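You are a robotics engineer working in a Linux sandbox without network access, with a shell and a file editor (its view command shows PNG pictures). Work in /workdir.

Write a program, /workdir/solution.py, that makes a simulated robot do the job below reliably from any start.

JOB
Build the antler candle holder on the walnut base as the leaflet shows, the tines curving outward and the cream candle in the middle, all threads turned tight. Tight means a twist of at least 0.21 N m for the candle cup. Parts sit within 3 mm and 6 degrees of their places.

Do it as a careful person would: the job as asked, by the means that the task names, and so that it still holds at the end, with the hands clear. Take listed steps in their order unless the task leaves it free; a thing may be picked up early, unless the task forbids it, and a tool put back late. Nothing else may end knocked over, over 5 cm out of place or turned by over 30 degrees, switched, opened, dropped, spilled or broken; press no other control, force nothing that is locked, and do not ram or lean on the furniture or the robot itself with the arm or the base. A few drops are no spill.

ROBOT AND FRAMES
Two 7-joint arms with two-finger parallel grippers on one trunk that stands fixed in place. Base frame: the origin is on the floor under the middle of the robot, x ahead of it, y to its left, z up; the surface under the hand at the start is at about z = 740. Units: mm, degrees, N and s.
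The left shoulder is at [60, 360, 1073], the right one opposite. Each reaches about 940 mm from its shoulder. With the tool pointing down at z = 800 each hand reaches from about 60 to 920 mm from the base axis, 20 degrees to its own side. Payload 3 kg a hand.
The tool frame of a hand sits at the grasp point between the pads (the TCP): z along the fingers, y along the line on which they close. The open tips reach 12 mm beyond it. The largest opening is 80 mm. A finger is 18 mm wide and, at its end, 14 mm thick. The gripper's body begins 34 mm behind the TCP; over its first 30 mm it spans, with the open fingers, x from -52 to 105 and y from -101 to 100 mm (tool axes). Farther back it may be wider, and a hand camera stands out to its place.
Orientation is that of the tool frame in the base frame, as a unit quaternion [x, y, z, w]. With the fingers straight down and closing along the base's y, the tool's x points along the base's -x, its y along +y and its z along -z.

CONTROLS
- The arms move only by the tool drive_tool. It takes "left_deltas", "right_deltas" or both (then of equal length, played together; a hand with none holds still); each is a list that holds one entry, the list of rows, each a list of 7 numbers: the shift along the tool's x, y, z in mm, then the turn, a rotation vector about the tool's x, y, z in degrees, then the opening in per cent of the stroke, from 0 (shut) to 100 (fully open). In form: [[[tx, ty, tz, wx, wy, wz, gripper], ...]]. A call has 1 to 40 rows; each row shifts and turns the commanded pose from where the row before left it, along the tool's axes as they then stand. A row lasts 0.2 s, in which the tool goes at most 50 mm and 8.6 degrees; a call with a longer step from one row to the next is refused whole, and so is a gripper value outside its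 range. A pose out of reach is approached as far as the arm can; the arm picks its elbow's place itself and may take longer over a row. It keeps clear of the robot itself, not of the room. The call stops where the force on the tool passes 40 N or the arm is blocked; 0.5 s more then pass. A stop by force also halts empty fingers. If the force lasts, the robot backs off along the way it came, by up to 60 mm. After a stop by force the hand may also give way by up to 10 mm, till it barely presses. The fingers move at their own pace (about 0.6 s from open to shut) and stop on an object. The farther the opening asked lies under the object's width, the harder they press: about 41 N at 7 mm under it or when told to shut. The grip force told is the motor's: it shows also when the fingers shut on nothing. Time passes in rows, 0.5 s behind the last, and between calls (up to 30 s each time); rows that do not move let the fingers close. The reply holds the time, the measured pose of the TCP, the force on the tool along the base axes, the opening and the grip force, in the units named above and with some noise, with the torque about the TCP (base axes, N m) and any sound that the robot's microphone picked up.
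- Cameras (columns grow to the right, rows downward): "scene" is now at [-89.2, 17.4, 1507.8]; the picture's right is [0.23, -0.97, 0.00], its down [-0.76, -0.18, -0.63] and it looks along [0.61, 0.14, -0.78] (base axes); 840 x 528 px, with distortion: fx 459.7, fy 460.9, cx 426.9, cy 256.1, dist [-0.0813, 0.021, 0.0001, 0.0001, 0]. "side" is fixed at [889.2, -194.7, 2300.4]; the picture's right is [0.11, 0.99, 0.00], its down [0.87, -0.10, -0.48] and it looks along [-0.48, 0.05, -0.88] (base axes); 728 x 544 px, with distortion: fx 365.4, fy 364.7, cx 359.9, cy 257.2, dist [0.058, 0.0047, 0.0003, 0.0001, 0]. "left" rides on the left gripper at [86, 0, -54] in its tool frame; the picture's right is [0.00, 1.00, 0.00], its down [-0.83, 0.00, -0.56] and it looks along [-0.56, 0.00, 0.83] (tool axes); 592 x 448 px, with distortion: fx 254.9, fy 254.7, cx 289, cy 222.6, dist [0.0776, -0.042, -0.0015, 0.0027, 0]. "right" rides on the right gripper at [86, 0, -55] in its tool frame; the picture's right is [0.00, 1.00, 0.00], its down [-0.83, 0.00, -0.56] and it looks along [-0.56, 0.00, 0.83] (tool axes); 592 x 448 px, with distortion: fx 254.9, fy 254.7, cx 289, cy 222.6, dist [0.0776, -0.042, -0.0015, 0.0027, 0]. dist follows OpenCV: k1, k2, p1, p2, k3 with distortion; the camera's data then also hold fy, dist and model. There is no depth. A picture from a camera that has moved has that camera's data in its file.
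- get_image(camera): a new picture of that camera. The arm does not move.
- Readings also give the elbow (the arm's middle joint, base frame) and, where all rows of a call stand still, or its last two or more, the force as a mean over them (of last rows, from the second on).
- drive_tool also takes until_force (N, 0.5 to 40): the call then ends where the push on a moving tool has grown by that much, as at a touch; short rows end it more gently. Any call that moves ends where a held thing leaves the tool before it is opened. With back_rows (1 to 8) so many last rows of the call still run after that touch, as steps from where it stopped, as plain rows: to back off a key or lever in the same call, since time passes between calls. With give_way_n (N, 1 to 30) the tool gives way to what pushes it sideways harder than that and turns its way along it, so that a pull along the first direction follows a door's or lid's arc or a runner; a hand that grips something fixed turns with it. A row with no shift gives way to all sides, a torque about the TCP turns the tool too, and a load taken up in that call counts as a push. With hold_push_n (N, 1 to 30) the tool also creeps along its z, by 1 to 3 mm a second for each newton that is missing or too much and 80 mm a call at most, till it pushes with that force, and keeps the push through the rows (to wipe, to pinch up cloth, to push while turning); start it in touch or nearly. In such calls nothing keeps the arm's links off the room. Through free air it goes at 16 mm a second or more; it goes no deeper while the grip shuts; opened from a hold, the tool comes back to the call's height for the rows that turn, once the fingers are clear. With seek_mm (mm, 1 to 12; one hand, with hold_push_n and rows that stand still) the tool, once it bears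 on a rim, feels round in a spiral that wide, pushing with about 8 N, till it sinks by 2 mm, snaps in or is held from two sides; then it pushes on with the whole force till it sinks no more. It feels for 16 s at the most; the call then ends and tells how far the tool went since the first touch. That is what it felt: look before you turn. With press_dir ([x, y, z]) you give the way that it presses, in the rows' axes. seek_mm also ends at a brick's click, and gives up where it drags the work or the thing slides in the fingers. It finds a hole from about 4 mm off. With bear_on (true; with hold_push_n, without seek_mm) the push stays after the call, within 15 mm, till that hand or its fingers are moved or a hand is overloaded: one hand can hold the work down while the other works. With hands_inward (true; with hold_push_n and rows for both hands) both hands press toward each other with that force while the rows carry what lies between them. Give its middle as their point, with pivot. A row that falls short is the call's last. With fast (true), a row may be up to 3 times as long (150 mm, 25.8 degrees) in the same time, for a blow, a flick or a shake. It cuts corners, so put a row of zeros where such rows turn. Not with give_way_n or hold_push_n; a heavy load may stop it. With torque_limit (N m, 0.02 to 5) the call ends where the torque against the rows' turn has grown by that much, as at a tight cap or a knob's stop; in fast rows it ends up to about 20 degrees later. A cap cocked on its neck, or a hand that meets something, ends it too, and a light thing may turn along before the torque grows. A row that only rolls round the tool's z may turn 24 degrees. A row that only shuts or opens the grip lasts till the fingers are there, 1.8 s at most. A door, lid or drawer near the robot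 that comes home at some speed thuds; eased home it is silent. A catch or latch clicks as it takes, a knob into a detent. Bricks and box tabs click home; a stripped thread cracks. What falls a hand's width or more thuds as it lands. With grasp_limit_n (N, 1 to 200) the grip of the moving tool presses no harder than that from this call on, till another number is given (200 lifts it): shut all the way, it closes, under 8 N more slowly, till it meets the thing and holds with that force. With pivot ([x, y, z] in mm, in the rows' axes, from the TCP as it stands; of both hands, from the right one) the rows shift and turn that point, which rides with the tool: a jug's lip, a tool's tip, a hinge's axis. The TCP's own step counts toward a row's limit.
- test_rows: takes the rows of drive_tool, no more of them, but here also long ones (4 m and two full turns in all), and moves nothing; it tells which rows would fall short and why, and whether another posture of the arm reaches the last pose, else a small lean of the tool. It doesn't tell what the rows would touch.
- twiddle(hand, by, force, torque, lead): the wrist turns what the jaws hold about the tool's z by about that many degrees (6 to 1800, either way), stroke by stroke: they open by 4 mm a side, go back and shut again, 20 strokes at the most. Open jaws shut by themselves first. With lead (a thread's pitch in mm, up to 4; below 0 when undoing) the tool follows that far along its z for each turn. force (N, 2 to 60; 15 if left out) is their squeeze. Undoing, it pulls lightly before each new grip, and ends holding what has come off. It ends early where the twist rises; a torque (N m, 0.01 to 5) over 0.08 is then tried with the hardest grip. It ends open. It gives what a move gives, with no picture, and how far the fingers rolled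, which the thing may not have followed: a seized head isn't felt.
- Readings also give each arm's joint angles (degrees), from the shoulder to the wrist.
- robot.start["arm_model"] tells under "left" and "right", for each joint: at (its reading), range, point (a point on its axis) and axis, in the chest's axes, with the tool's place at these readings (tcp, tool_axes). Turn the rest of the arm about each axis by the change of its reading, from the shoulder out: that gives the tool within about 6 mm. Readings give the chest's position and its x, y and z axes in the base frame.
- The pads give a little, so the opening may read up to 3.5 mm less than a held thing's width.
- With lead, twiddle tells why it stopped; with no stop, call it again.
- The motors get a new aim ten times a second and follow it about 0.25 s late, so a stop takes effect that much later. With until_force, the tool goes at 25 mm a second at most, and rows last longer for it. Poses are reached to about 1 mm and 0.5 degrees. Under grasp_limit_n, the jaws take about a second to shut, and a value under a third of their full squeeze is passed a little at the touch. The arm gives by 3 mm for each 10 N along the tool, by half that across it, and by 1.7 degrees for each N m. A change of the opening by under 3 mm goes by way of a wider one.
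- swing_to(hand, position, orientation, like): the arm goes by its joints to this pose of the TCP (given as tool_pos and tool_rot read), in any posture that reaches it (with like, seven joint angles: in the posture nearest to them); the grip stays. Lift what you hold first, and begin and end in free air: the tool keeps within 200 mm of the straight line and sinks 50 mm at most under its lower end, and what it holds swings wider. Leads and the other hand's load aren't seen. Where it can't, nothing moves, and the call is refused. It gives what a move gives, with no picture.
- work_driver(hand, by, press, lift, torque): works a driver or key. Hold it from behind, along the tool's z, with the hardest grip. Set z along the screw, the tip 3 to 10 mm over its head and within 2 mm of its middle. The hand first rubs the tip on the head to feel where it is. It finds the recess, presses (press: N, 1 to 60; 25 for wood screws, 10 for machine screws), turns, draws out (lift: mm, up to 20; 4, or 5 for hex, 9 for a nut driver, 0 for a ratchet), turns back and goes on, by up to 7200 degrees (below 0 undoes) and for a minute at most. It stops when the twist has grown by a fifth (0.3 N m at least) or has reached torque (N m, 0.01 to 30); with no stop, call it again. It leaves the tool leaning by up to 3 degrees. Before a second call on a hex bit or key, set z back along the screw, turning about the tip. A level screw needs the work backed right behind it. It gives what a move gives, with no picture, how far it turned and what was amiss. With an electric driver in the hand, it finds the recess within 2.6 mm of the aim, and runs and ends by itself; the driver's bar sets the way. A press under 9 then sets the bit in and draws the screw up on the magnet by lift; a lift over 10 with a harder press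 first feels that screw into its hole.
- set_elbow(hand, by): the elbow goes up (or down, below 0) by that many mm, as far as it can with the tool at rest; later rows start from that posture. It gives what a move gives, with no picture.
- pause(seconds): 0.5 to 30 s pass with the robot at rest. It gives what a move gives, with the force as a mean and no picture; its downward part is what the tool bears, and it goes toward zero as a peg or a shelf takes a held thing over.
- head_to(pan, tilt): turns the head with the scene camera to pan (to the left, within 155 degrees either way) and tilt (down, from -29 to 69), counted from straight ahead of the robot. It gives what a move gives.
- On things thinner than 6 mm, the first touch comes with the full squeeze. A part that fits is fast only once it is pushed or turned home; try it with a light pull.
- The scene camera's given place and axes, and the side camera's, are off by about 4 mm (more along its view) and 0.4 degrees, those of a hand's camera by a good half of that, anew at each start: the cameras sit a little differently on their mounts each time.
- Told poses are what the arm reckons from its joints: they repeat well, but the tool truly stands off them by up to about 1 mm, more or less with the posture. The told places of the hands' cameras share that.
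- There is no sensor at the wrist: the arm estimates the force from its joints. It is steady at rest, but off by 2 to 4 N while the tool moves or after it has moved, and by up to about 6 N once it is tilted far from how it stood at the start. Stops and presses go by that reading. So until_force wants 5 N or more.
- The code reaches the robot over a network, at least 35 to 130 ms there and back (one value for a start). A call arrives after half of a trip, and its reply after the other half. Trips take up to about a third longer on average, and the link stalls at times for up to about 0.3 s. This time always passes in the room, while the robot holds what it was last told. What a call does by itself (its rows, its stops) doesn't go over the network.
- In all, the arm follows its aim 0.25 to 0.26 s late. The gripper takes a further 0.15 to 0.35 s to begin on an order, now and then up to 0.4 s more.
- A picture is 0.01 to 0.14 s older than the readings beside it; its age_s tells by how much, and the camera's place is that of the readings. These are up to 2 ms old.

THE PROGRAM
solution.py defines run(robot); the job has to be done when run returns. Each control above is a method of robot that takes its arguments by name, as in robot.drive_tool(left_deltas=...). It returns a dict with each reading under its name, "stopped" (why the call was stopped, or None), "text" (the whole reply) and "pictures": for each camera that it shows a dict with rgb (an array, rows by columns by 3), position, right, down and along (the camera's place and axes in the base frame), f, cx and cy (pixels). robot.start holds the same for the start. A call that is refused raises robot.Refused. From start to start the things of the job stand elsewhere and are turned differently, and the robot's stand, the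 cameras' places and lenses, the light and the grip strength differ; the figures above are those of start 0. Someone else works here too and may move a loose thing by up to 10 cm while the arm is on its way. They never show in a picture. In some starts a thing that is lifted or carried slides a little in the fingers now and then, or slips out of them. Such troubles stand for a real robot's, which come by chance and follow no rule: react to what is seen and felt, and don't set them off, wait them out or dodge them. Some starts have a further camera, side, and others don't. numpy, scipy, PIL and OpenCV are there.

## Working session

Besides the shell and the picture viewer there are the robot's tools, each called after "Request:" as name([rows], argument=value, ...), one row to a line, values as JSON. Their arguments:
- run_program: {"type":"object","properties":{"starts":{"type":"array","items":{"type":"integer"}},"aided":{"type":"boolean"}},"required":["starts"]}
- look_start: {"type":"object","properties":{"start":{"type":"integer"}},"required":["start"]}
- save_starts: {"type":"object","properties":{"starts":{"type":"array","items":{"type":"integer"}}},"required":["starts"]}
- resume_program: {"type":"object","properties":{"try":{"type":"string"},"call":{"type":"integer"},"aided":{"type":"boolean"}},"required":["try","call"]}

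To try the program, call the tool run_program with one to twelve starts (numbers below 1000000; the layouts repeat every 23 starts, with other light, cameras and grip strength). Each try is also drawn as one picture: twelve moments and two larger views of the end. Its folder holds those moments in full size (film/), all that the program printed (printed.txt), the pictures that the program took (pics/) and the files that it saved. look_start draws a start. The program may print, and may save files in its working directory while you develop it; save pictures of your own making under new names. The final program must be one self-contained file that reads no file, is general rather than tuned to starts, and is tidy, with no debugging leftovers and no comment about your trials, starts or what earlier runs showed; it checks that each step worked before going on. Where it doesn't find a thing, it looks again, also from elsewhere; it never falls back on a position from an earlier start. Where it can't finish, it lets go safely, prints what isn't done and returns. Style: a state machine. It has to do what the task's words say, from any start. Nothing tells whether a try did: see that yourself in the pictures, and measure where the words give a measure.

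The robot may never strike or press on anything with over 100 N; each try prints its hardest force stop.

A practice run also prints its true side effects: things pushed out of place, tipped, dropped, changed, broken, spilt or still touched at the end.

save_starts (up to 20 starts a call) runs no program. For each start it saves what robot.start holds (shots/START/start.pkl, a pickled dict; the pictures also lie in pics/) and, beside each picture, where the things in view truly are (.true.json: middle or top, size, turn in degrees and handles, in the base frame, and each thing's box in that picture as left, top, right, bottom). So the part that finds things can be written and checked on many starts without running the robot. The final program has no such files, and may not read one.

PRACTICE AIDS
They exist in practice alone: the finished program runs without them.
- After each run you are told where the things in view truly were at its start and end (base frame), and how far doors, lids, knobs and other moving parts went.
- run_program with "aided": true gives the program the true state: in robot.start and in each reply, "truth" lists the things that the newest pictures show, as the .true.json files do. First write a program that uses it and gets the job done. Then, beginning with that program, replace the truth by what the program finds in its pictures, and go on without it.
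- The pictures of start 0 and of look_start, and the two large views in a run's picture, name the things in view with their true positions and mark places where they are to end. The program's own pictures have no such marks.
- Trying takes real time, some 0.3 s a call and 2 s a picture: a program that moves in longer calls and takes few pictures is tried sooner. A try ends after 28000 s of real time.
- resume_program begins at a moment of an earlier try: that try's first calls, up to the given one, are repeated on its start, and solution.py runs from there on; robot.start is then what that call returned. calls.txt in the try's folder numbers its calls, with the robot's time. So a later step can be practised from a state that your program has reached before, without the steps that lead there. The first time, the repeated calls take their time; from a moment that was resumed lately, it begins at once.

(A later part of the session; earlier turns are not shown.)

```bash
cd /workdir; cat dev/src/g_job*
```

```text
# ----------------------------------------------------------------------------- the job

ATTEMPTS_A_STEP = 28
# How much less sure a find may be once the whole table has been searched in vain.
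LAST_LENIENCE = 0.12
BASE_LEEWAY, SEAT_LEEWAY = (5, 5, 0.1, 0, 0, 4), (1, 1, 2, 0.3, 0.3, 8)
MOST_ASKEW = 3.8
# Where to try for the hole, along and across the jaws, when a part lands on its rim.
POKES = sorted(itertools.product((0, -2, 2, -4, 4, -6, 6), (0, 1.5, -1.5, 3, -3)),
               key=lambda poke: np.hypot(poke[0] / 1.8, poke[1] - 0.4))[:27]
THREAD_PITCH, THREAD_LENGTH, THREAD_TURN = 1.25, 5.6, 1480.0
LONG_STROKE, SHORT_STROKE = 213.0, 60.0
FULL_TWIST, LEAST_TWIST = 0.45, 0.3


class State(enum.Enum):
    """A part goes CHOOSE, PICK, MOUNT, INSERT, PRESS or SCREW, and CHECK. The other states are detours."""

    WAKE = enum.auto()
    SURVEY = enum.auto()
    CHOOSE = enum.auto()
    SEEK = enum.auto()
    NUDGE = enum.auto()
    PICK = enum.auto()
    SET_DOWN = enum.auto()
    HAND_OVER = enum.auto()
    MOUNT = enum.auto()
    INSERT = enum.auto()
    PRESS = enum.auto()
    SCREW = enum.auto()
    CHECK = enum.auto()
    REGRIP = enum.auto()
    RECOVER = enum.auto()
    FINISH = enum.auto()
    END = enum.auto()


DETOURS = {State.MOUNT: 0, State.HAND_OVER: 5, State.SET_DOWN: 20, State.NUDGE: 20}


class Job:
    """The state machine. Each state is the method of its name, which returns the next state."""

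    def __init__(self, robot):
        self.robot = robot
        self.left, self.right = Arm(robot, "left"), Arm(robot, "right")
        self.world = World()
        self.seats = leaflet_steps()
        self.arm = self.grasp = self.purpose = self.mounting = None
        self.views, self.failed_poses = [], []
        self.to_inspect = {}
        self.attempts_left, self.lenience = ATTEMPTS_A_STEP, 0.0

    def run(self):
        """Goes from state to state. Whatever goes wrong in one leads to RECOVER."""
        state = State.WAKE
        while state is not State.END:
            try:
                state = getattr(self, state.name.lower())()
            except (Setback, self.robot.Refused, ValueError, IndexError) as trouble:
                print(f"{state.name}: {trouble}")
                self.attempts_left -= 1
                state = State.END if state is State.FINISH else State.RECOVER

    @property
    def target(self):
        """Where the part that is being mounted is to end."""
        return self.world.base.pose @ self.mounting.place

    @property
    def entered(self):
        """How far the held part has gone into its seat."""
        return self.seats[0].depth - (self.left.load.pose - self.target)[2, 3]

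    # ------------------------------------------------------------------------- moving

    def other(self, arm):
        return self.right if arm is self.left else self.left

    def parking(self, arm):
        if arm is self.left:
            return shift((440, self.world.edge - 170, TABLE + 260)) @ DOWN
        return shift((390, -520, TABLE + 280)) @ DOWN

    def obstacles(self, arm, without=None, other_pose=None):
        """What an arm has to avoid, with the other hand where it is or at a given pose."""
        other = self.other(arm)
        pose = other.pose if other_pose is None else other_pose
        limbs = [centre + radius * BALL for centre, radius in zip(other.posture(pose).limbs, LIMB_RADII)]
        hand = apply(pose, hand_cloud(round(other.width)))
        return Obstacles(arm, np.vstack([self.world.cloud(without), hand, *limbs]), self.world.walls)

    def alone(self, arm, without=None):
        """What an arm has to avoid once the other one is parked."""
        return self.obstacles(arm, without, self.parking(self.other(arm)))

    def travel(self, arm, goal, opening=None):
        """Takes an arm to a pose. Empty jaws are narrowed before the way, or widened after it."""
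        if opening is not None and opening < arm.opening:
            arm.jaws(opening)
        obstacles, way = self.obstacles(arm), inv(arm.aim) @ goal
        if not (norm(origin(way)) < 90 and norm(turn_of(way)) < 20 and obstacles.straight_is_free(arm.aim, goal, 5)):
            route = obstacles.route(goal, 18) or obstacles.route(goal, 7)
            if route is None:
                raise Setback(f"the {arm.name} arm has no free way")
            out, into, joints = route
            if not np.allclose(out[-1], arm.aim):
                arm.go(*out[1:])
            if joints is None:
                arm.go(into[0])
            else:
                arm.swing(into[0], joints)
            for corner in into[1:-1]:
                arm.go(corner)
        if norm(origin(arm.aim) - origin(goal)) + angle(arm.aim[:3, 0], goal[:3, 0]) > 3:
            arm.go(goal)
        if opening is not None and opening > arm.opening:
            arm.jaws(opening)

    def park(self, arm):
        if norm(origin(arm.pose) - origin(self.parking(arm))) > 15:
            self.travel(arm, self.parking(arm))

    def park_both(self):
        for arm in sorted((self.left, self.right), key=lambda arm: -norm(origin(arm.pose - self.parking(arm)))):
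            self.park(arm)

    # ------------------------------------------------------------------------- looking

    def sweep(self):
        """Takes both cameras over the table and returns each arm's snapshots."""
        edge = self.world.edge
        tour = [(overhead(430, edge - 410), overhead(430, edge - 830)),
                (overhead(680, edge - 410), overhead(680, edge - 830)),
                (overhead(680, edge - 170), overhead(680, edge - 620)),
                (overhead(780, edge - 45, -90), overhead(430, edge - 620)),
                (overhead(520, edge - 45, -90),)]
        snapshots = {self.left: [], self.right: []}
        for stop in tour:
            goals = dict(zip(snapshots, stop))
            for arm, goal in goals.items():
                while arm.strain(goal) > 6 and goal[0, 3] > 400:
                    goal[0, 3] -= 10
            if stop is tour[0] and self.world.standing:
                for arm in (self.right, self.left):
                    self.travel(arm, goals[arm], OPEN)
            else:
                go_together({arm: [goal] for arm, goal in goals.items()})
            for arm in goals:
                snapshots[arm].append(arm.snapshot())
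        return snapshots

    def take_in(self, views, ways):
        """Brings what is known of the table up to date with views of all of it."""
        self.views, self.to_inspect = views, {}
        self.world.update(views, ways)

    def close_views(self, arm, point, count):
        """Yields views of a place, each from another side, with the arm going from one to the next."""
        self.park(self.other(arm))
        obstacles, eyes = self.obstacles(arm), []
        poses = [facing(point, distance, yaw, lean) for distance in (210, 270)
                 for yaw in range(0, 360, 30) for lean in (15, -10)]

        def cost(pose):
            sameness = sum(max(0, 120 - norm(origin(pose @ CAMERA_MOUNT) - eye)) for eye in eyes)
            return norm(origin(pose) - point) / 30 + norm(turn_of(inv(arm.pose) @ pose)) / 40 + sameness / 10

        for _ in range(count):
            pose, _ = cheapest([(cost(pose), pose) for pose in poses], lambda pose: obstacles.cost([(pose, OPEN)]))
            if pose is None:
                return
            self.travel(arm, pose, OPEN)
            eyes.append(origin(pose @ CAMERA_MOUNT))
            yield arm.look()

    def look_for(self, kind, point, arm, least_views=1):
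        """Looks at a place from close by; tells whether a part of this kind was found there."""
        views = []
        for view in self.close_views(arm, point, 3):
            views.append(view)
            if least_views <= len(views) < 3 and self.world.find_missing(kind, views, fallen_rests, point):
                return True
        return bool(views) and self.world.find_missing(kind, views, odd_rests, point, self.lenience)

    def find_base(self, view, pivot, added=()):
        """Measures the base afresh, perhaps with a part added; it may have turned about a pivot."""
        world, guesses = self.world, []
        base, held = world.base, [self.left.load] if self.left.held else []
        for yaw in (0, 4, -4, 8, -8, 13, -13, 19, -19):
            guess = base.moved(about(pivot, turn(yaw * Z)))
            others = ([thing for thing in world.standing if thing is not base] + held
                      + [part.moved(guess.pose) for part in (*world.built, *added)])
            guesses.append((fit(guess, [view], BASE_LEEWAY, others, reach=10.0), guess))
            if guesses[-1][0] > 0.6:
                break
        agreement, guess = max(guesses, key=lambda pair: pair[0])
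        if agreement < 0.38:
            raise Setback("the base is not where it was")
        base.pose = shift((TABLE - guess.pose[2, 3]) * Z) @ guess.pose

    def see_mounted(self, part, view):
        """How well a view bears out that a part is in its seat, and how it sits there."""
        world = self.world
        self.find_base(view, origin(self.target), [part])
        place = world.base.pose @ part.pose
        yaws = (0, 8, -8, 16, -16, 26, -26) if part.kind is TINE else [0]
        agreement, seen = best_fit([Thing(part.kind, place @ turn(yaw * Z), part.sunk) for yaw in yaws],
                                   [view], SEAT_LEEWAY, world.things, frame=place)
        score, _ = likeness(seen, [view], [view.open_to(seen.heart, world.things)])
        return (agreement + score[0]) / 2, seen

    def gauge(self, arm, view):
        """Sees whether the held part has slid in the fingers, and by how much."""
        if abs(arm.width - arm.held_width) > 5:
            raise Setback(f"the {arm.held.kind.name} has turned in the fingers")
        expected = arm.held.moved(view.tool)
        slides = [expected.moved(shift(slide * Z)) for slide in (0, -6, 6, -12)]
        agreement, part = best_fit(slides, [view], (1, 1, 3, 0.5, 0.5, 0), frame=view.tool, reach=7.0, doubt=0.15)
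        if agreement > 0.4 and norm(part.heart - expected.heart) > 3:
            arm.held = part.moved(inv(view.tool))

    # ------------------------------------------------------------------------- choosing

    def distrust(self, grasp):
        """The extra cost of a grasp that is like those that went wrong."""
        return 8 * sum(np.allclose(grasp.pose, pose, atol=(0.3, 0.3, 0.3, 15)) for pose in self.failed_poses)

    def best_mounting(self, held, opening):
        """The best pose of the left tool for putting a held part in the next seat, and its cost."""
        seat, obstacles = self.seats[0], self.alone(self.left)
        return cheapest(mounting_poses(seat, self.world.base, held),
                        lambda pose: obstacles.cost(mounting_stations(seat, held, pose, opening)))

    def best_of(self, ways):
        """The best (arm, purpose, grasp) and its cost, of ways given as (arm, purpose, grasps)."""
        obstacles, room = functools.cache(self.alone), functools.cache(self.world.room)

        def cost(option):
            arm, purpose, grasp = option
            if arm.strain(grasp.pose) == np.inf or (total := grasp.flaw) == np.inf:
                return np.inf
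            total += obstacles(arm, grasp.thing).cost(grasp.stations) + self.distrust(grasp)
            if total < np.inf and purpose is State.MOUNT and grasp.thing.kind is TINE:
                total += self.best_mounting(Thing(TINE, inv(grasp.hold)), grasp.opening)[1]
            if total < np.inf and purpose is State.SET_DOWN and grasp.play == TIGHT_PLAY:
                before, after = (room(grasp.thing)(t.cloud).min() for t in (grasp.thing, grasp.squared(grasp.pose)))
                total += max(0, min(before, 0) - after)
            return total

        return cheapest([(own + DETOURS[purpose], (arm, purpose, grasp))
                         for arm, purpose, grasps in ways for own, grasp in grasps], cost)

    def arms_near(self, thing):
        return [arm for arm in (self.left, self.right) if norm(thing.heart - arm.shoulder) < 980]

    def relays(self, things, cramped):
        """The ways to take one of these things in order to set it down elsewhere."""
        for thing in things:
            grasps = [*plain_grasps(thing), *(cramped_grasps(thing, self.world) if cramped else ())]
            yield from ((arm, State.SET_DOWN, grasps) for arm in self.arms_near(thing))

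    def ways_to(self, things):
        """Yields the ways to get one of these things on its way: the simple ones, then last resorts."""
        ways = [(self.left, State.MOUNT, list(mounting_grasps(thing))) for thing in things]
        ways += [(self.right, State.HAND_OVER, offering_grasps(thing)) for thing in things]
        yield [*ways, *self.relays(things, cramped=False)], DETOURS[State.SET_DOWN] + 14
        ways += self.relays(things, cramped=True)
        yield ways, DETOURS[State.SET_DOWN] + (45 if any(thing.fallen for thing in things) else 20)
        for thing in things:
            for push in nudges(thing, self.world):
                yield [(arm, State.NUDGE, push) for arm in self.arms_near(thing)], np.inf
        yield ways, np.inf
        for thing in things:
            neighbours = [other for other in self.world.standing if other.kind in GRIP_HEIGHTS
                          and other not in things and norm(other.heart - thing.heart) < 230]
            for other in sorted(neighbours, key=lambda other: norm(other.heart - thing.heart) - 2 * other.heart[2]):
                yield self.relays([other], cramped=True), np.inf

    def best_place(self, arm):
        """The grasp with which to leave the held part on the table, so that it can go on from there."""
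        held = arm.held
        rests = list(resting_poses(held))
        handy = np.array([450, self.world.edge - 540, TABLE])
        own, takers = self.alone(arm), self.alone(self.right if held.kind is TINE else self.left)
        spots = [(0.02 * norm(spot - handy) + 0.15 * max(0, 90 - room), spot)
                 for spot, room in self.world.free_spots(55 if held.kind is TINE else 45)]
        options = [(cost + unrest + norm(turn_of(inv(arm.load.pose) @ rest.pose)) / 60,
                    Grasp(rest.moved(shift(spot * (1, 1, 0))), inv(held.pose), arm.width))
                   for cost, spot in sorted(spots, key=lambda pair: pair[0])[:200:8] for unrest, rest in rests]

        def cost(grasp):
            total = own.cost(grasp.stations) + self.distrust(grasp)
            if total < np.inf:
                takes = (offering_grasps(grasp.thing) if held.kind is TINE
                         else mounting_grasps(grasp.thing) or plain_grasps(grasp.thing))
                total += min(30, cheapest(takes, lambda take: take.flaw + takers.cost(take.stations), 3)[1])
            return total

        return cheapest(options, cost, 12)[0]

    def best_meeting(self):
        """Where the right hand holds its tine out, and the grasp with which the left one takes it."""
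< truncated lines 306-314 >
            total = rights.cost([(offer, 40), (offer @ shift(-70 * Z), 40)])
            if total < np.inf:
                stations = [(offer @ tine @ take.hold @ shift(-back * Z), take.opening) for back in (0, 25, LOOK_BACK)]
                total += self.obstacles(self.left, other_pose=offer).cost(stations)
            return total

        return cheapest([(own + 0.01 * norm(origin(offer) - origin(self.right.pose)) + self.right.strain(offer)
                          + self.left.strain(offer @ tine @ take.hold), (offer, take))
                         for offer in offers for own, take in takes], cost, 20)[0]

    # ------------------------------------------------------------------------- the states

    def wake(self):
        """Finds the table's limits, calibrates the cameras and takes the first look round."""
        first = self.left.snapshot()
        self.left.calibrate([first])
        self.world.chart([self.left.develop(first)])
        views = []
        for arm, snapshots in self.sweep().items():
            arm.calibrate(snapshots)
            views += [arm.develop(snapshot) for snapshot in snapshots]
        self.world.chart(views)
        self.take_in(views, usual_rests)
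        return State.CHOOSE

    def survey(self):
        """Looks over the whole table again."""
        self.park_both()
        views = [arm.develop(snapshot) for arm, snapshots in self.sweep().items() for snapshot in snapshots]
        self.take_in(views, fallen_rests)
        return State.CHOOSE

    def choose(self):
        """Decides which part is taken next, by which arm and how."""
        if not self.seats or self.attempts_left <= 0:
            return State.FINISH
        if not self.views:
            return State.SURVEY
        self.attempts_left -= 1
        kind = self.seats[0].kind
        if self.mounting and self.mounting.doubts < 2 and self.world.missing(kind):
            return State.REGRIP
        self.mounting = None
        for ways, most in self.ways_to(self.world.of_kind(kind)):
            choice, cost = self.best_of(ways)
            if cost < most:
                self.arm, self.purpose, self.grasp = choice
                return State.NUDGE if self.purpose is State.NUDGE else State.PICK
        return State.SEEK

    def seek(self):
        """Takes a close look where a part seems out of reach, or where a missing one may be."""
        world, kind = self.world, self.seats[0].kind
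        if kind not in self.to_inspect:
            suspects = [thing for confidence, thing in world.suspects(kind, self.views, odd_rests)
                        if confidence > 0.25 and world.is_new(thing)]
            self.to_inspect[kind] = suspects[:2] + world.of_kind(kind) + suspects[2:]
        if self.to_inspect[kind]:
            thing, *later = self.to_inspect[kind]
            self.to_inspect[kind] = [other for other in later if norm(other.heart - thing.heart) > 45]
            world.standing = [other for other in world.standing if other is not thing]
            self.look_for(kind, thing.heart, self.left if thing.heart[1] > 0 else self.right, least_views=2)
            return State.CHOOSE
        self.attempts_left, self.lenience = self.attempts_left - 3, LAST_LENIENCE
        raise Setback(f"no {kind.name} is to be had")

    def reach_for(self, grasp, confidence):
        """Looks at the chosen part from close by and feels the fingers down to it."""
        arm, thing = self.arm, grasp.thing
        self.failed_poses.append(grasp.pose)
        self.park(self.other(arm))
        self.travel(arm, shift(grasp.back) @ grasp.pose, max(grasp.opening, 30.0))
        if locate(thing, [arm.look()], FLAT_LEEWAY, self.world.besides(thing)) < confidence:
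            self.world.standing.remove(thing)
            raise Setback(f"the {thing.kind.name} is not where it was")
        arm.opening = grasp.opening
        arm.go(shift(0.8 * grasp.back) @ grasp.pose)
        if arm.feel(origin(grasp.pose) - origin(arm.pose), force=9.0, pace=5.0) > 4:
            raise Setback(f"the fingers met something on the way to the {thing.kind.name}")

    def nudge(self):
        """Pushes a part that can't be gripped where it is to where there is more room."""
        arm, nudge, kind = self.arm, self.grasp, self.grasp.thing.kind
        self.reach_for(nudge, confidence=0.35)
        self.world.standing.remove(nudge.thing)
        arm.feel(nudge.way, force=9.0, pace=5.0)
        arm.go(shift(nudge.back - 3 * unit(nudge.way)) @ arm.aim)
        if not self.look_for(kind, nudge.thing.heart + 0.7 * nudge.way, arm):
            raise Setback(f"the {kind.name} is not where it was pushed")
        return State.CHOOSE

    def pick(self):
        """Grips the chosen part and lifts it. In a tight spot that may jog others, so a survey follows."""
        arm, grasp = self.arm, self.grasp
        cramped = grasp.play == TIGHT_PLAY
        self.reach_for(grasp, confidence=0.45)
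        arm.grip(grasp.squared(arm.pose), grasp.width, gently=cramped)
        if cramped:
            self.views = []
        self.world.standing.remove(grasp.thing)
        lift = [shift((CANDLE_DEPTH + 4) * Z) @ arm.aim] if grasp.thing.sunk > -np.inf else []
        arm.go(*lift, shift(grasp.back) @ arm.aim)
        if not grasp.thing.fallen:
            self.failed_poses.pop()
        return self.purpose

    def set_down(self):
        """Leaves the held part on a free place of the table."""
        arm = self.left if self.left.held else self.right
        kind, grasp = arm.held.kind, self.best_place(arm)
        if grasp is None:
            raise Setback(f"there is no free place for the {kind.name}")
        self.failed_poses.append(grasp.pose)
        self.park(self.other(arm))
        self.travel(arm, shift((80 if kind is TINE else 50) * Z) @ grasp.pose)
        arm.feel(origin(grasp.pose - arm.pose) - Z, force=6.0, pace=3.0)
        arm.let_go(min(OPEN, grasp.opening))
        arm.go(shift(grasp.back) @ arm.aim)
        self.failed_poses.pop()
        if not self.look_for(kind, grasp.thing.heart, arm):
            raise Setback(f"the {kind.name} is not where it was left")
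        return State.CHOOSE

    def hand_over(self):
        """The right hand holds its tine up and the left one takes it by the tip."""
        left, right = self.left, self.right
        meeting = self.best_meeting()
        if meeting is None:
            raise Setback("the hands have no room to meet")
        offer, take = meeting
        self.travel(right, offer)
        tine = right.load
        fingers = [apply(right.pose, piece) for piece in hand_pieces(right.width)[1:]]
        obstacles, views = self.obstacles(left), []
        ready = tine.pose @ take.hold @ shift(-LOOK_BACK * Z)
        aside, _ = cheapest([(0.1 * abs(abs(spin) - 90) + 5 * pose[:3, 0] @ -offer[:3, 2], pose)
                             for spin in (90, -90, 60, -60) for pose in [ready @ turn(spin * Z)]],
                            lambda pose: obstacles.cost([(pose, OPEN)]))
        for pose in ([] if aside is None else [aside]) + [ready]:
            self.travel(left, pose, OPEN)
            view = left.look()
            eye = origin(view.pose)
            view.open = view.open_past([p for p in fingers if norm(p.mean(0) - eye) < norm(origin(offer) - eye)])
            views.insert(0, view)
        slips = ([shift(slide * X) for slide in (0, 5, -5, 10)] + [turn(pivot * Y) for pivot in (-10, 10, -25, -45)]
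                 + [turn(roll * X) for roll in (30, -30, 60, -60, 90, -90)])
        agreement, seen = best_fit([right.held.moved(right.pose @ slip) for slip in slips], views,
                                   (3, 3, 3, 0.5, 3, 2), frame=right.pose, reach=8.0, slack=0.4)
        if agreement < 0.22:
            raise Setback("the tine has shifted in the right hand")
        if norm(seen.cloud - tine.cloud, axis=1).max() > 12:
            right.held = seen.moved(inv(right.pose))
            raise Setback("the tine has turned in the right hand")
        goal = seen.pose @ take.hold
        left.jaws(take.opening)
        left.settle(goal @ shift(-40 * Z))
        if left.feel(origin(goal) - origin(left.pose), force=9.0, pace=5.0) > 3:
            raise Setback("the left hand met something on the way to the tine")
        left.grip(seen, take.width)
        right.let_go(40)
        right.go(right.aim @ shift(-70 * Z))
        return State.MOUNT

    def mount(self):
        """Takes the held part over its seat and measures both."""
        arm, seat = self.left, self.seats[0]
        self.park(self.right)
        goal, _ = self.best_mounting(arm.held, min(OPEN, arm.width + 14))
        if goal is None:
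            raise Setback(f"the seat of the {seat.kind.name} is out of reach")
        mounting = Mounting(inv(self.world.base.pose) @ goal @ arm.held.pose, inv(arm.held.pose), arm.width)
        self.travel(arm, shift((seat.depth + 25) * Z) @ goal)
        view = arm.look()
        self.gauge(arm, view)
        self.find_base(view, self.world.base.heart)
        self.mounting = mounting
        return State.INSERT

    def insert(self):
        """Feels the held part into its seat, trying round about if it lands on the rim."""
        arm, seat, target = self.left, self.seats[0], self.target
        stop = THREAD_LENGTH if seat.kind is CUP else drop_height(seat, arm.held)
        force, pace = (6.0, 1.5) if seat.kind is TINE else (8.0, 3.0)
        axes = unit(arm.pose[:2, :2].T) * np.copysign(1, arm.pose[:3, 1] @ target[:3, 1])
        if arm.feel(origin(target - arm.load.pose) + (seat.depth + 6) * Z) > 2:
            arm.note_slide(-self.entered)
        for poke in POKES:
            arm.settle(shift((*poke @ axes, seat.depth + 5)) @ target @ inv(arm.held.pose))
            arm.feel((stop - seat.depth - 8) * Z, force, pace)
            if self.entered > np.clip(0.6 * (seat.depth - stop), 3, 10):
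                return State.SCREW if seat.kind is CUP else State.PRESS
            arm.note_slide(max(0, -self.entered - 1.5))
            arm.go(shift((max(0, self.entered) + 4) * Z) @ arm.aim)
        raise Setback(f"the {seat.kind.name} does not find its seat")

    def press(self):
        """Pushes the part home and lets go. The crown slides down the rest of its stud by itself."""
        arm, seat = self.left, self.seats[0]
        if seat.kind is not CROWN:
            arm.feel((self.entered - seat.depth - 8) * Z, force=18.0, pace=3.0)
            if not -min(8, 0.45 * seat.depth) < self.entered - seat.depth < 6:
                raise Setback(f"the {seat.kind.name} does not go home")
        arm.let_go(self.mounting.opening)
        return State.CHECK

    def screw(self):
        """Runs the cup down with a light grip, which slips at the bottom, and then tightens it."""
        arm, cup = self.left, self.mounting
        arm.let_go(cup.width + 11)
        while cup.turned < 1.6 * THREAD_TURN:
            thread_left = THREAD_LENGTH * max(0, 1 - cup.turned / THREAD_TURN)
            stroke = LONG_STROKE if thread_left else SHORT_STROKE
            arm.roll_by(arm.roll_range.mean() - stroke / 2 - arm.roll)
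            rise = (self.target @ cup.hold - arm.pose)[2, 3] + thread_left
            if abs(rise) > 2:
                arm.go(shift(rise * Z) @ arm.aim)
            arm.spin(cup.width, stroke, THREAD_PITCH)
            cup.turned += stroke
            if cup.turned >= THREAD_TURN:
                arm.roll_by(-stroke / 2)
                if arm.tighten(cup.width, FULL_TWIST) or arm.tighten(cup.width, LEAST_TWIST):
                    return State.CHECK
        raise Setback("the cup does not come tight")

    def check(self):
        """Backs off and sees that the part is in its seat."""
        arm, seat, mounting = self.left, self.seats[0], self.mounting
        part = Thing(seat.kind, seat.pose, seat.depth if seat.kind in (RED, CREAM) else 0.0)
        arm.go(arm.aim @ shift(-45 * Z))
        confidence, seen = self.see_mounted(part, arm.look())
        if confidence < 0.45:
            for view in self.close_views(arm, seen.heart, 1):
                confidence, seen = max((confidence, seen), self.see_mounted(part, view), key=lambda pair: pair[0])
        if confidence < 0.32 and not mounting.felt_again:
            raise Setback(f"the {seat.kind.name} is not in its seat")
        if seat.kind is TINE and self.attempts_left > 0:
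            mounting.askew = heading((inv(self.target) @ seen.pose)[:3, 0])
            if abs(mounting.askew) > MOST_ASKEW:
                return State.REGRIP
        self.world.built.append(part)
        self.seats.pop(0)
        self.mounting, self.attempts_left, self.lenience = None, ATTEMPTS_A_STEP, 0.0
        return State.CHOOSE

    def regrip(self):
        """Takes hold again of a part that may be in its seat, and turns it as the leaflet shows."""
        arm, kind, mounting = self.left, self.seats[0].kind, self.mounting
        self.attempts_left -= 3
        mounting.doubts += 1
        askew = turn(mounting.askew * Z)
        self.park(self.right)
        self.travel(arm, self.target @ askew @ mounting.hold @ shift(-70 * Z), mounting.opening)
        if kind is CROWN:
            return State.CHECK
        self.find_base(arm.look(), self.world.base.heart, [Thing(kind, mounting.place)])
        goal = self.target @ askew @ mounting.hold
        arm.settle(goal @ shift(-45 * Z))
        if arm.feel(origin(goal - arm.pose)) > 4:
            raise Setback("the fingers met something at the seat")
        arm.grip(Thing(kind, self.target @ askew), mounting.width)
        mounting.askew, mounting.doubts, mounting.felt_again = 0.0, 0, True
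        if kind is CUP:
            return State.SCREW
        arm.go(self.target @ mounting.hold)
        return State.PRESS

    def recover(self):
        """Gets the hands clear and empty after a setback; the table is then looked over afresh."""
        if self.attempts_left < -3:
            return State.FINISH
        self.views = []
        for arm in sorted((self.left, self.right), key=lambda arm: arm.way_out is None):
            if arm.way_out is not None:
                arm.go(shift(arm.way_out - origin(arm.aim)) @ arm.aim)
            here, above = (self.obstacles(arm).gap(shift(up * Z) @ arm.aim, arm.width, True) for up in (0, 45))
            if above > here + 1:
                arm.go(shift(45 * Z) @ arm.aim)
        return State.SET_DOWN if self.left.held or self.right.held else State.CHOOSE

    def finish(self):
        """Tells what is not done, lowers what is still held and takes the hands clear."""
        print("Not done: " + ", ".join(seat.kind.name for seat in self.seats) if self.seats else "All done.")
        for arm in (self.right, self.left):
            if arm.held:
                arm.feel((TABLE - arm.pose[2, 3]) * Z)
                arm.let_go(min(OPEN, arm.width + 20))
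        self.park_both()
        return State.END


def run(robot):
    Job(robot).run()
```

```bash
cd /workdir; dev/mk.sh; cat dev/src/e_world.py; cat dev/tr.py
```

```text
2271 solution.py


# ----------------------------------------------------------------------------- the table

KIT = {BASE: 1, RACK: 1, RED: 2, CREAM: 1, PAN: 3, CUP: 3, SLEEVE: 3, CROWN: 1, TINE: 4}
CELL = 2.5
WALL_GAP = 16.5
LEAFLET_LEAN, LEAFLET_HEIGHT = 155.0, 270.0
CANDLE_DEPTH = 21.0
FLOORS = {None: 0.0, BASE: HOLES[0, 2], RACK: RACK.height, PAN: 3.0}
UPRIGHT = np.eye(4)
ON_ITS_SIDE, ON_ITS_BACK = (98.5, -98.5), (0, 35, -35)
FLAT_LEEWAY, FREE_LEEWAY = (4, 4, 0.1, 0, 0, 8), (6, 6, 8, 25, 25, 15)


def flat_rests(kind, support):
    """The ways a part lies on a level thing, or on the table if that is None: (poses, leeway, support)."""
    floor, yaws = TABLE + FLOORS[support], range(0, 360, 15)
    if kind is TINE:
        ways = [[rest for roll in rolls for rest in laid(TINE, tine_lying(roll), yaws, floor)]
                for rolls in (ON_ITS_SIDE, ON_ITS_BACK)]
    elif kind in (BASE, RACK):
        ways = [] if support else [laid(kind, UPRIGHT, range(0, 180, 4))]
    else:
        tilts = {PAN: (0, 180), CUP: (0, 90, 180)}.get(kind, (0, 90))
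        ways = [laid(kind, turn(tilt * X), yaws if tilt == 90 else [0], floor) for tilt in tilts]
    return [(poses, FLAT_LEEWAY, support) for poses in ways]


def racked_rests(kind):
    """The way a part stands in a hole of the rack, if it can."""
    rack_top = TABLE + RACK.height
    if kind is TINE:
        yield laid(TINE, UPRIGHT, range(0, 360, 15), rack_top - PEG_LENGTH, 0), FLAT_LEEWAY, RACK
    if kind in (RED, CREAM):
        yield laid(kind, UPRIGHT, [0], rack_top - CANDLE_DEPTH, CANDLE_DEPTH), FLAT_LEEWAY, RACK


def usual_rests(kind):
    """The ways a part is mostly found."""
    yield from flat_rests(kind, None)[:2 if kind is TINE else 1]
    yield from racked_rests(kind)


def fallen_rests(kind):
    """The usual ways, and those in which a part comes to lie flat after a fall."""
    for support in FLOORS:
        yield from flat_rests(kind, support)
    yield from racked_rests(kind)


def odd_rests(kind):
    """All ways, with those in which a part leans on something or lies on it."""
    yield from fallen_rests(kind)
    if kind is TINE:
        tilts = [turn(pitch * X) @ tine_lying(roll) for pitch in (-45, -20, 0, 20, 45) for roll in ON_ITS_SIDE]
    else:
        tilts = [turn(pitch * X) for pitch in ((0, 30, 60) if kind in (PAN, CROWN) else (0, 65, 90, 115))]
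    rests = [rest for tilt in tilts for rest in laid(kind, tilt, range(0, 360, 20))]
    for height in (8, 22, 36, 50):
        yield [rest.moved(shift((TABLE + height - rest.heart[2]) * Z)) for rest in rests], FREE_LEEWAY, None


def leaflet(front, back, sides):
    """A leaflet on its stand, as a wedge."""
    corners = np.vstack([box((front, back), sides, (0, 8)),
                         box((front + LEAFLET_LEAN, back), sides, (LEAFLET_HEIGHT,))])
    return Thing(Kind("leaflet", [("paper", corners)], corners.mean(0), spacing=7.0), shift(TABLE * Z))


def height_cloud(places, heights):
    """Points on the top and the flanks of a height map."""
    lowest_beside = ndimage.minimum_filter(heights, 3)
    layers = [places[heights > 0] + np.outer(heights[heights > 0], Z)]
    for level in np.arange(6, heights.max(), 8.0):
        layers.append(places[(heights > level + 6) & (lowest_beside < level - 5)] + level * Z)
    return np.vstack(layers)


class World:
    """What is known of the table and of everything on it."""

    def __init__(self):
        self.standing = []
        self.built = []
        self.leaflets = []
        self.clutter = np.zeros((0, 3))
        self.places = self.green = self.usable = None
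        self.back = self.edge = 0.0
        self.lengthwise = Y

    def of_kind(self, kind):
        return [thing for thing in self.standing if thing.kind is kind]

    @property
    def walls(self):
        """The x of the wall at the back and the y of the one at the left."""
        return np.array([self.back, self.edge + WALL_GAP])

    @property
    def base(self):
        if not self.of_kind(BASE):
            raise Setback("the base is not to be seen")
        return self.of_kind(BASE)[0]

    @property
    def things(self):
        """Everything in the base frame; built holds the mounted parts in the walnut base's."""
        mounted = [part.moved(base.pose) for base in self.of_kind(BASE) for part in self.built]
        return self.standing + mounted + self.leaflets

    def besides(self, thing):
        return [other for other in self.things if other is not thing]

    def missing(self, kind):
        return KIT[kind] - sum(thing.kind is kind for thing in self.standing + self.built)

    def chart(self, views):
        """Finds the table's limits and the leaflets that lean at its back."""
        places = grid(np.arange(220, 1180, CELL), np.arange(-620, 900, CELL), TABLE)
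        green = np.any([view.shows_table(places) for view in views], 0)
        x, y = places[..., 0], places[..., 1]
        self.edge = y[0, green[x[:, 0] < 800].mean(0) > 0.25].max()
        above = max(views, key=lambda view: view.pose[1, 3])
        strip = grid(np.arange(400, 900, CELL), self.edge + np.arange(-10, 10, 0.25), TABLE)
        shown = above.shows_table(strip).sum(0)
        self.edge = strip[0, shown >= shown.max() / 2, 1].max()
        near, self.back = x[green.sum(1) > 30, 0][[0, -1]]
        on_table = (x > near) & (x < self.back - 10) & (y < self.edge)
        self.places, self.green, self.usable = places, green, on_table
        broad = cv2.morphologyEx((~green & (y < self.edge)).astype(np.uint8), cv2.MORPH_OPEN,
                                 np.ones((61, 61), np.uint8)) > 0
        fronts = np.where(broad | (x > self.back - 80), 0, x).max(0)
        labels, count = ndimage.label(fronts < self.back - 120)
        self.leaflets = [leaflet(np.percentile(fronts[span], 70) - 5, self.back, y[0, span][[0, -1]] + (-4, 4))
                         for span in (labels == label for label in range(1, count + 1))]

    def footprint(self, things, margin):
        """The cells of the table under these things and within a margin of them."""
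        under = np.zeros(self.green.shape, np.uint8)
        for piece in (piece for thing in things for piece in thing.pieces):
            cells = np.round((piece - self.places[0, 0])[:, 1::-1] / CELL).astype(np.int32)
            cv2.fillConvexPoly(under, cv2.convexHull(cells), 1)
        return cv2.distanceTransform(1 - under, cv2.DIST_L2, 3) <= margin / CELL

    def presence(self, thing, views):
        """How well the views bear out that a thing is still in its place; 1 if they don't show it."""
        others = self.besides(thing)
        near = [view for view in best_views(thing.heart, views, others)
                if norm(origin(view.pose) - thing.heart) < 2 * (view.pose[2, 3] - TABLE)]
        if not near:
            return 1.0
        masks = [view.open_to(thing.heart, others) for view in near]
        score, shown = likeness(thing, near, masks, box((-3, 0, 3), (-3, 0, 3), (0,)))
        return score.max() if shown.min() > 0.5 else 1.0

    def suspects(self, kind, views, ways, near=None):
        """Where the views may show a part that is not known yet: (confidence, thing), the best first."""
        found = []
        for rests, leeway, support in ways(kind) if self.missing(kind) else ():
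            allowed = self.footprint(self.of_kind(support), 0) if support else self.usable
            bearers = (BASE, RACK) if leeway is FREE_LEEWAY else (support,)
            allowed = allowed & ~self.footprint([t for t in self.things if t.kind not in bearers], 0)
            if near is not None:
                allowed &= norm((self.places - near)[..., :2], axis=2) < 70
            if allowed.any():
                unlikely = 0.08 * (leeway is FREE_LEEWAY or rests[0].axis[2] < -0.9)
                found += [(confidence - unlikely, thing) for confidence, thing
                          in search(rests, views, self.places, allowed, self.things, leeway)]
        return sorted(found, key=lambda find: -find[0])

    def is_new(self, thing):
        """Whether a thing is none of those that are known. A pan may have a part of another colour in it."""
        return all(thing.overlap(other) < 0.45 for other in self.things
                   if other.kind is not PAN or thing.kind.colour == PAN.colour)

    def find_missing(self, kind, views, ways, near=None, lenience=0.0):
        """Searches the views for those parts of a kind whose place is not known; tells whether it found any."""
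        before = self.missing(kind)
        enough = {TINE: 0.54, BASE: max(0.42, 0.62 - 0.03 * len(self.built))}.get(kind, 0.62)
        for confidence, thing in self.suspects(kind, views, ways, near):
            if confidence > enough - lenience and self.missing(kind) and self.is_new(thing):
                if kind is BASE:
                    thing.pose = thing.pose @ turn(180 * (thing.pose[:3, 0] @ self.lengthwise < 0) * Z)
                    self.lengthwise = thing.pose[:3, 0]
                self.standing.append(thing)
        if self.missing(kind) < before:
            self.find_missing(kind, views, ways, near)
        return self.missing(kind) < before

    def update(self, views, ways):
        """Takes in views of the whole table. What is doubtful, and the light rack, is searched for anew."""
        presence = {thing: self.presence(thing, views) for thing in self.standing}
        self.standing = [thing for thing in self.standing if presence[thing] > 0.2]
        for kind in KIT:
            doubtful = [thing for thing in self.of_kind(kind) if presence[thing] < 0.4 or kind is RACK]
            self.standing = [thing for thing in self.standing if thing not in doubtful]
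            self.find_missing(kind, views, ways)
            self.standing += [thing for thing in doubtful if self.is_new(thing)][:self.missing(kind)]
        self.map_clutter(views)

    def map_clutter(self, views):
        """Takes whatever else hides the table for an obstacle, as tall as the views allow."""
        strange = self.usable & ~self.green & ~self.footprint(self.things, 8)
        strange = ndimage.binary_opening(ndimage.binary_fill_holes(strange), iterations=2)
        pieces = [piece for thing in self.things if thing not in self.leaflets for piece in thing.pieces]
        known = [view.open - view.open_past(pieces) for view in views]
        heights = np.zeros(strange.shape)
        labels, count = ndimage.label(strange)
        breadth = 2 * CELL * ndimage.distance_transform_edt(strange)
        for blob in (labels == label for label in range(1, count + 1)):
            column, height = self.places[blob], 0.0
            while len(column) and height < 3 * breadth[blob].max() and breadth[blob].max() < 90:
                height += 10
                for view, mask in zip(views, known):
                    raised = column + height * Z
                    column = column[~view.shows_table(raised) & (view.read(mask, view.project(raised)) == 0)]
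            heights[ndimage.binary_dilation(blob, iterations=2)] = height + 10 if height else LEAFLET_HEIGHT
        self.clutter = height_cloud(self.places[::3, ::3], heights[::3, ::3])

    def cloud(self, without=None):
        return np.vstack([self.clutter] + [thing.cloud for thing in self.besides(without)])

    def relief(self, without=None):
        """For each cell of the table, the height of what stands on it."""
        heights = np.zeros(self.green.shape)
        points = self.cloud(without) - self.places[0, 0]
        cells = np.round(points[:, :2] / CELL).astype(int).clip(0, np.subtract(heights.shape, 1))
        np.maximum.at(heights, tuple(cells.T), points[:, 2] + 0.1)
        return ndimage.grey_closing(heights, 5)

    def lookup(self, cells):
        """A function that reads a map of the table at any places."""
        cells = np.float32(cells)
        return lambda places: View.read(cells, (places - self.places[0, 0])[..., 1::-1] / CELL)

    def room(self, without=None, height=0.0):
        """A function that tells how far places are from the walls and from all that is over a height."""
        taken = (self.places[..., :2] > self.walls).any(2) | (self.relief(without) > height)
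        distance = ndimage.distance_transform_edt
        return self.lookup(CELL * (distance(~taken) - distance(taken) + taken))

    def sieve(self, without):
        """A function that tells roughly which of many poses are in reach and leave room for the hand's body."""
        relief = self.lookup(self.relief(without))

        def clear(poses):
            axes = poses[:, :3, 2]
            knuckles = poses[:, :3, 3] - WRIST_BACK * axes - SHOULDERS[:, None]
            stretches = np.hypot((knuckles * axes).sum(2), norm(np.cross(knuckles, axes), axis=2) - WRIST_ASIDE)
            kept = np.flatnonzero(stretches.min(0) < LONGEST_STRETCH)
            for point in BODY_EDGES:
                at = poses[kept, :3] @ np.r_[point, 1]
                kept = kept[(at[:, 2] > TABLE + 1 + relief(at)) & (at[:, :2] < self.walls - 1.5).all(1)]
            return kept

        return clear

    def free_spots(self, least):
        """Places on the open table that have this much room all round, and the room they have."""
        spots = self.places[::8, ::8][ndimage.binary_erosion(self.usable[::8, ::8], iterations=4)]
        return [(spot, room) for spot, room in zip(spots, self.room()(spots)) if room > least]
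# offline access to a recorded try
import os;os.environ['OMP_NUM_THREADS']=os.environ['OPENBLAS_NUM_THREADS']='1'
from core import *
import core
_s=open('/workdir/dev/t_full.py').read();exec(_s[:_s.index('def spy')])
class R0:
    class Refused(Exception):pass
    def __init__(s,st):s.start=st
class Try:
    def __init__(s,name):
        s.f=sorted(glob.glob('/workdir/runs/'+name))[-1];s.start,s.rec=pickle.load(open(s.f+'/rec.pkl','rb'));s.snaps=pickle.load(open(s.f+'/snaps.pkl','rb'))
        P=sorted([f for f in glob.glob(s.f+'/pics/*.png') if '/000_' not in f],key=lambda f:int(os.path.basename(f).split('_')[0]))
        N=[i+1 for i,r in enumerate(s.rec) if r[0]=='get_image'];s.pics=dict(zip(N[::-1],P[::-1]))
    def reading(s,n): return {**s.start,**([{}]+[r for a,k,r in s.rec[:n] if a!='get_image'])[-1]}
    def job(s,n):
        j=Job(R0(s.reading(n)));K=[k for k in s.snaps if k<=n];unsnap(j,pickle.loads(pickle.dumps(s.snaps[max(K) if K else min(s.snaps)])));return j
    def view(s,n,j=None):
        j=j or s.job(n-1);h=s.rec[n-1][1]['camera'];a=getattr(j,h);r0=a.reading;a.reading=s.reading(n);j.robot.get_image=lambda camera:{'pictures':{h:loadpic(s.pics[n])}};v=a.look();a.reading=r0;return v
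    def truth(s,n,name=''): return [t for t in s.rec[n-1][2].get('truth',[]) if name in t['name']]
    def next_pic(s,n): return min(k for k in s.pics if k>n)
def why(ob,p,op):
    c=apply(p,hand_corners(round(op)));st,b,r,_,_,L=ob.arm.posture(p)
    own=apply(inv(p),ob.points);D=np.array([norm(own-own.clip(l,h),axis=1) for l,h in hand_boxes(op)]);i,k=np.unravel_index(D.argmin(),D.shape)
    return 'st %.0f bend %.0f roll %.0f | z %.1f body %.0f wall %.0f limbwall %.0f limb %.0f box%d %.0f %s'%(st,b,r,c[:,2].min()-740,c[-72:,2].min()-740,(ob.walls-c[:,:2]).min(),((ob.walls-L[:,:2]).min(1)-LIMB_RADII).min(),(ob.tree.query(L)[0]-LIMB_RADII).min(),i,D.min(),ob.points[k].round())
def sheet(ims,n=4,f='a'):
    ims=ims+[ims[0]*0]*(-len(ims)%n);cv2.imwrite('/workdir/v/%s.png'%f,np.vstack([np.hstack(ims[i:i+n]) for i in range(0,len(ims),n)])[...,::-1])
```

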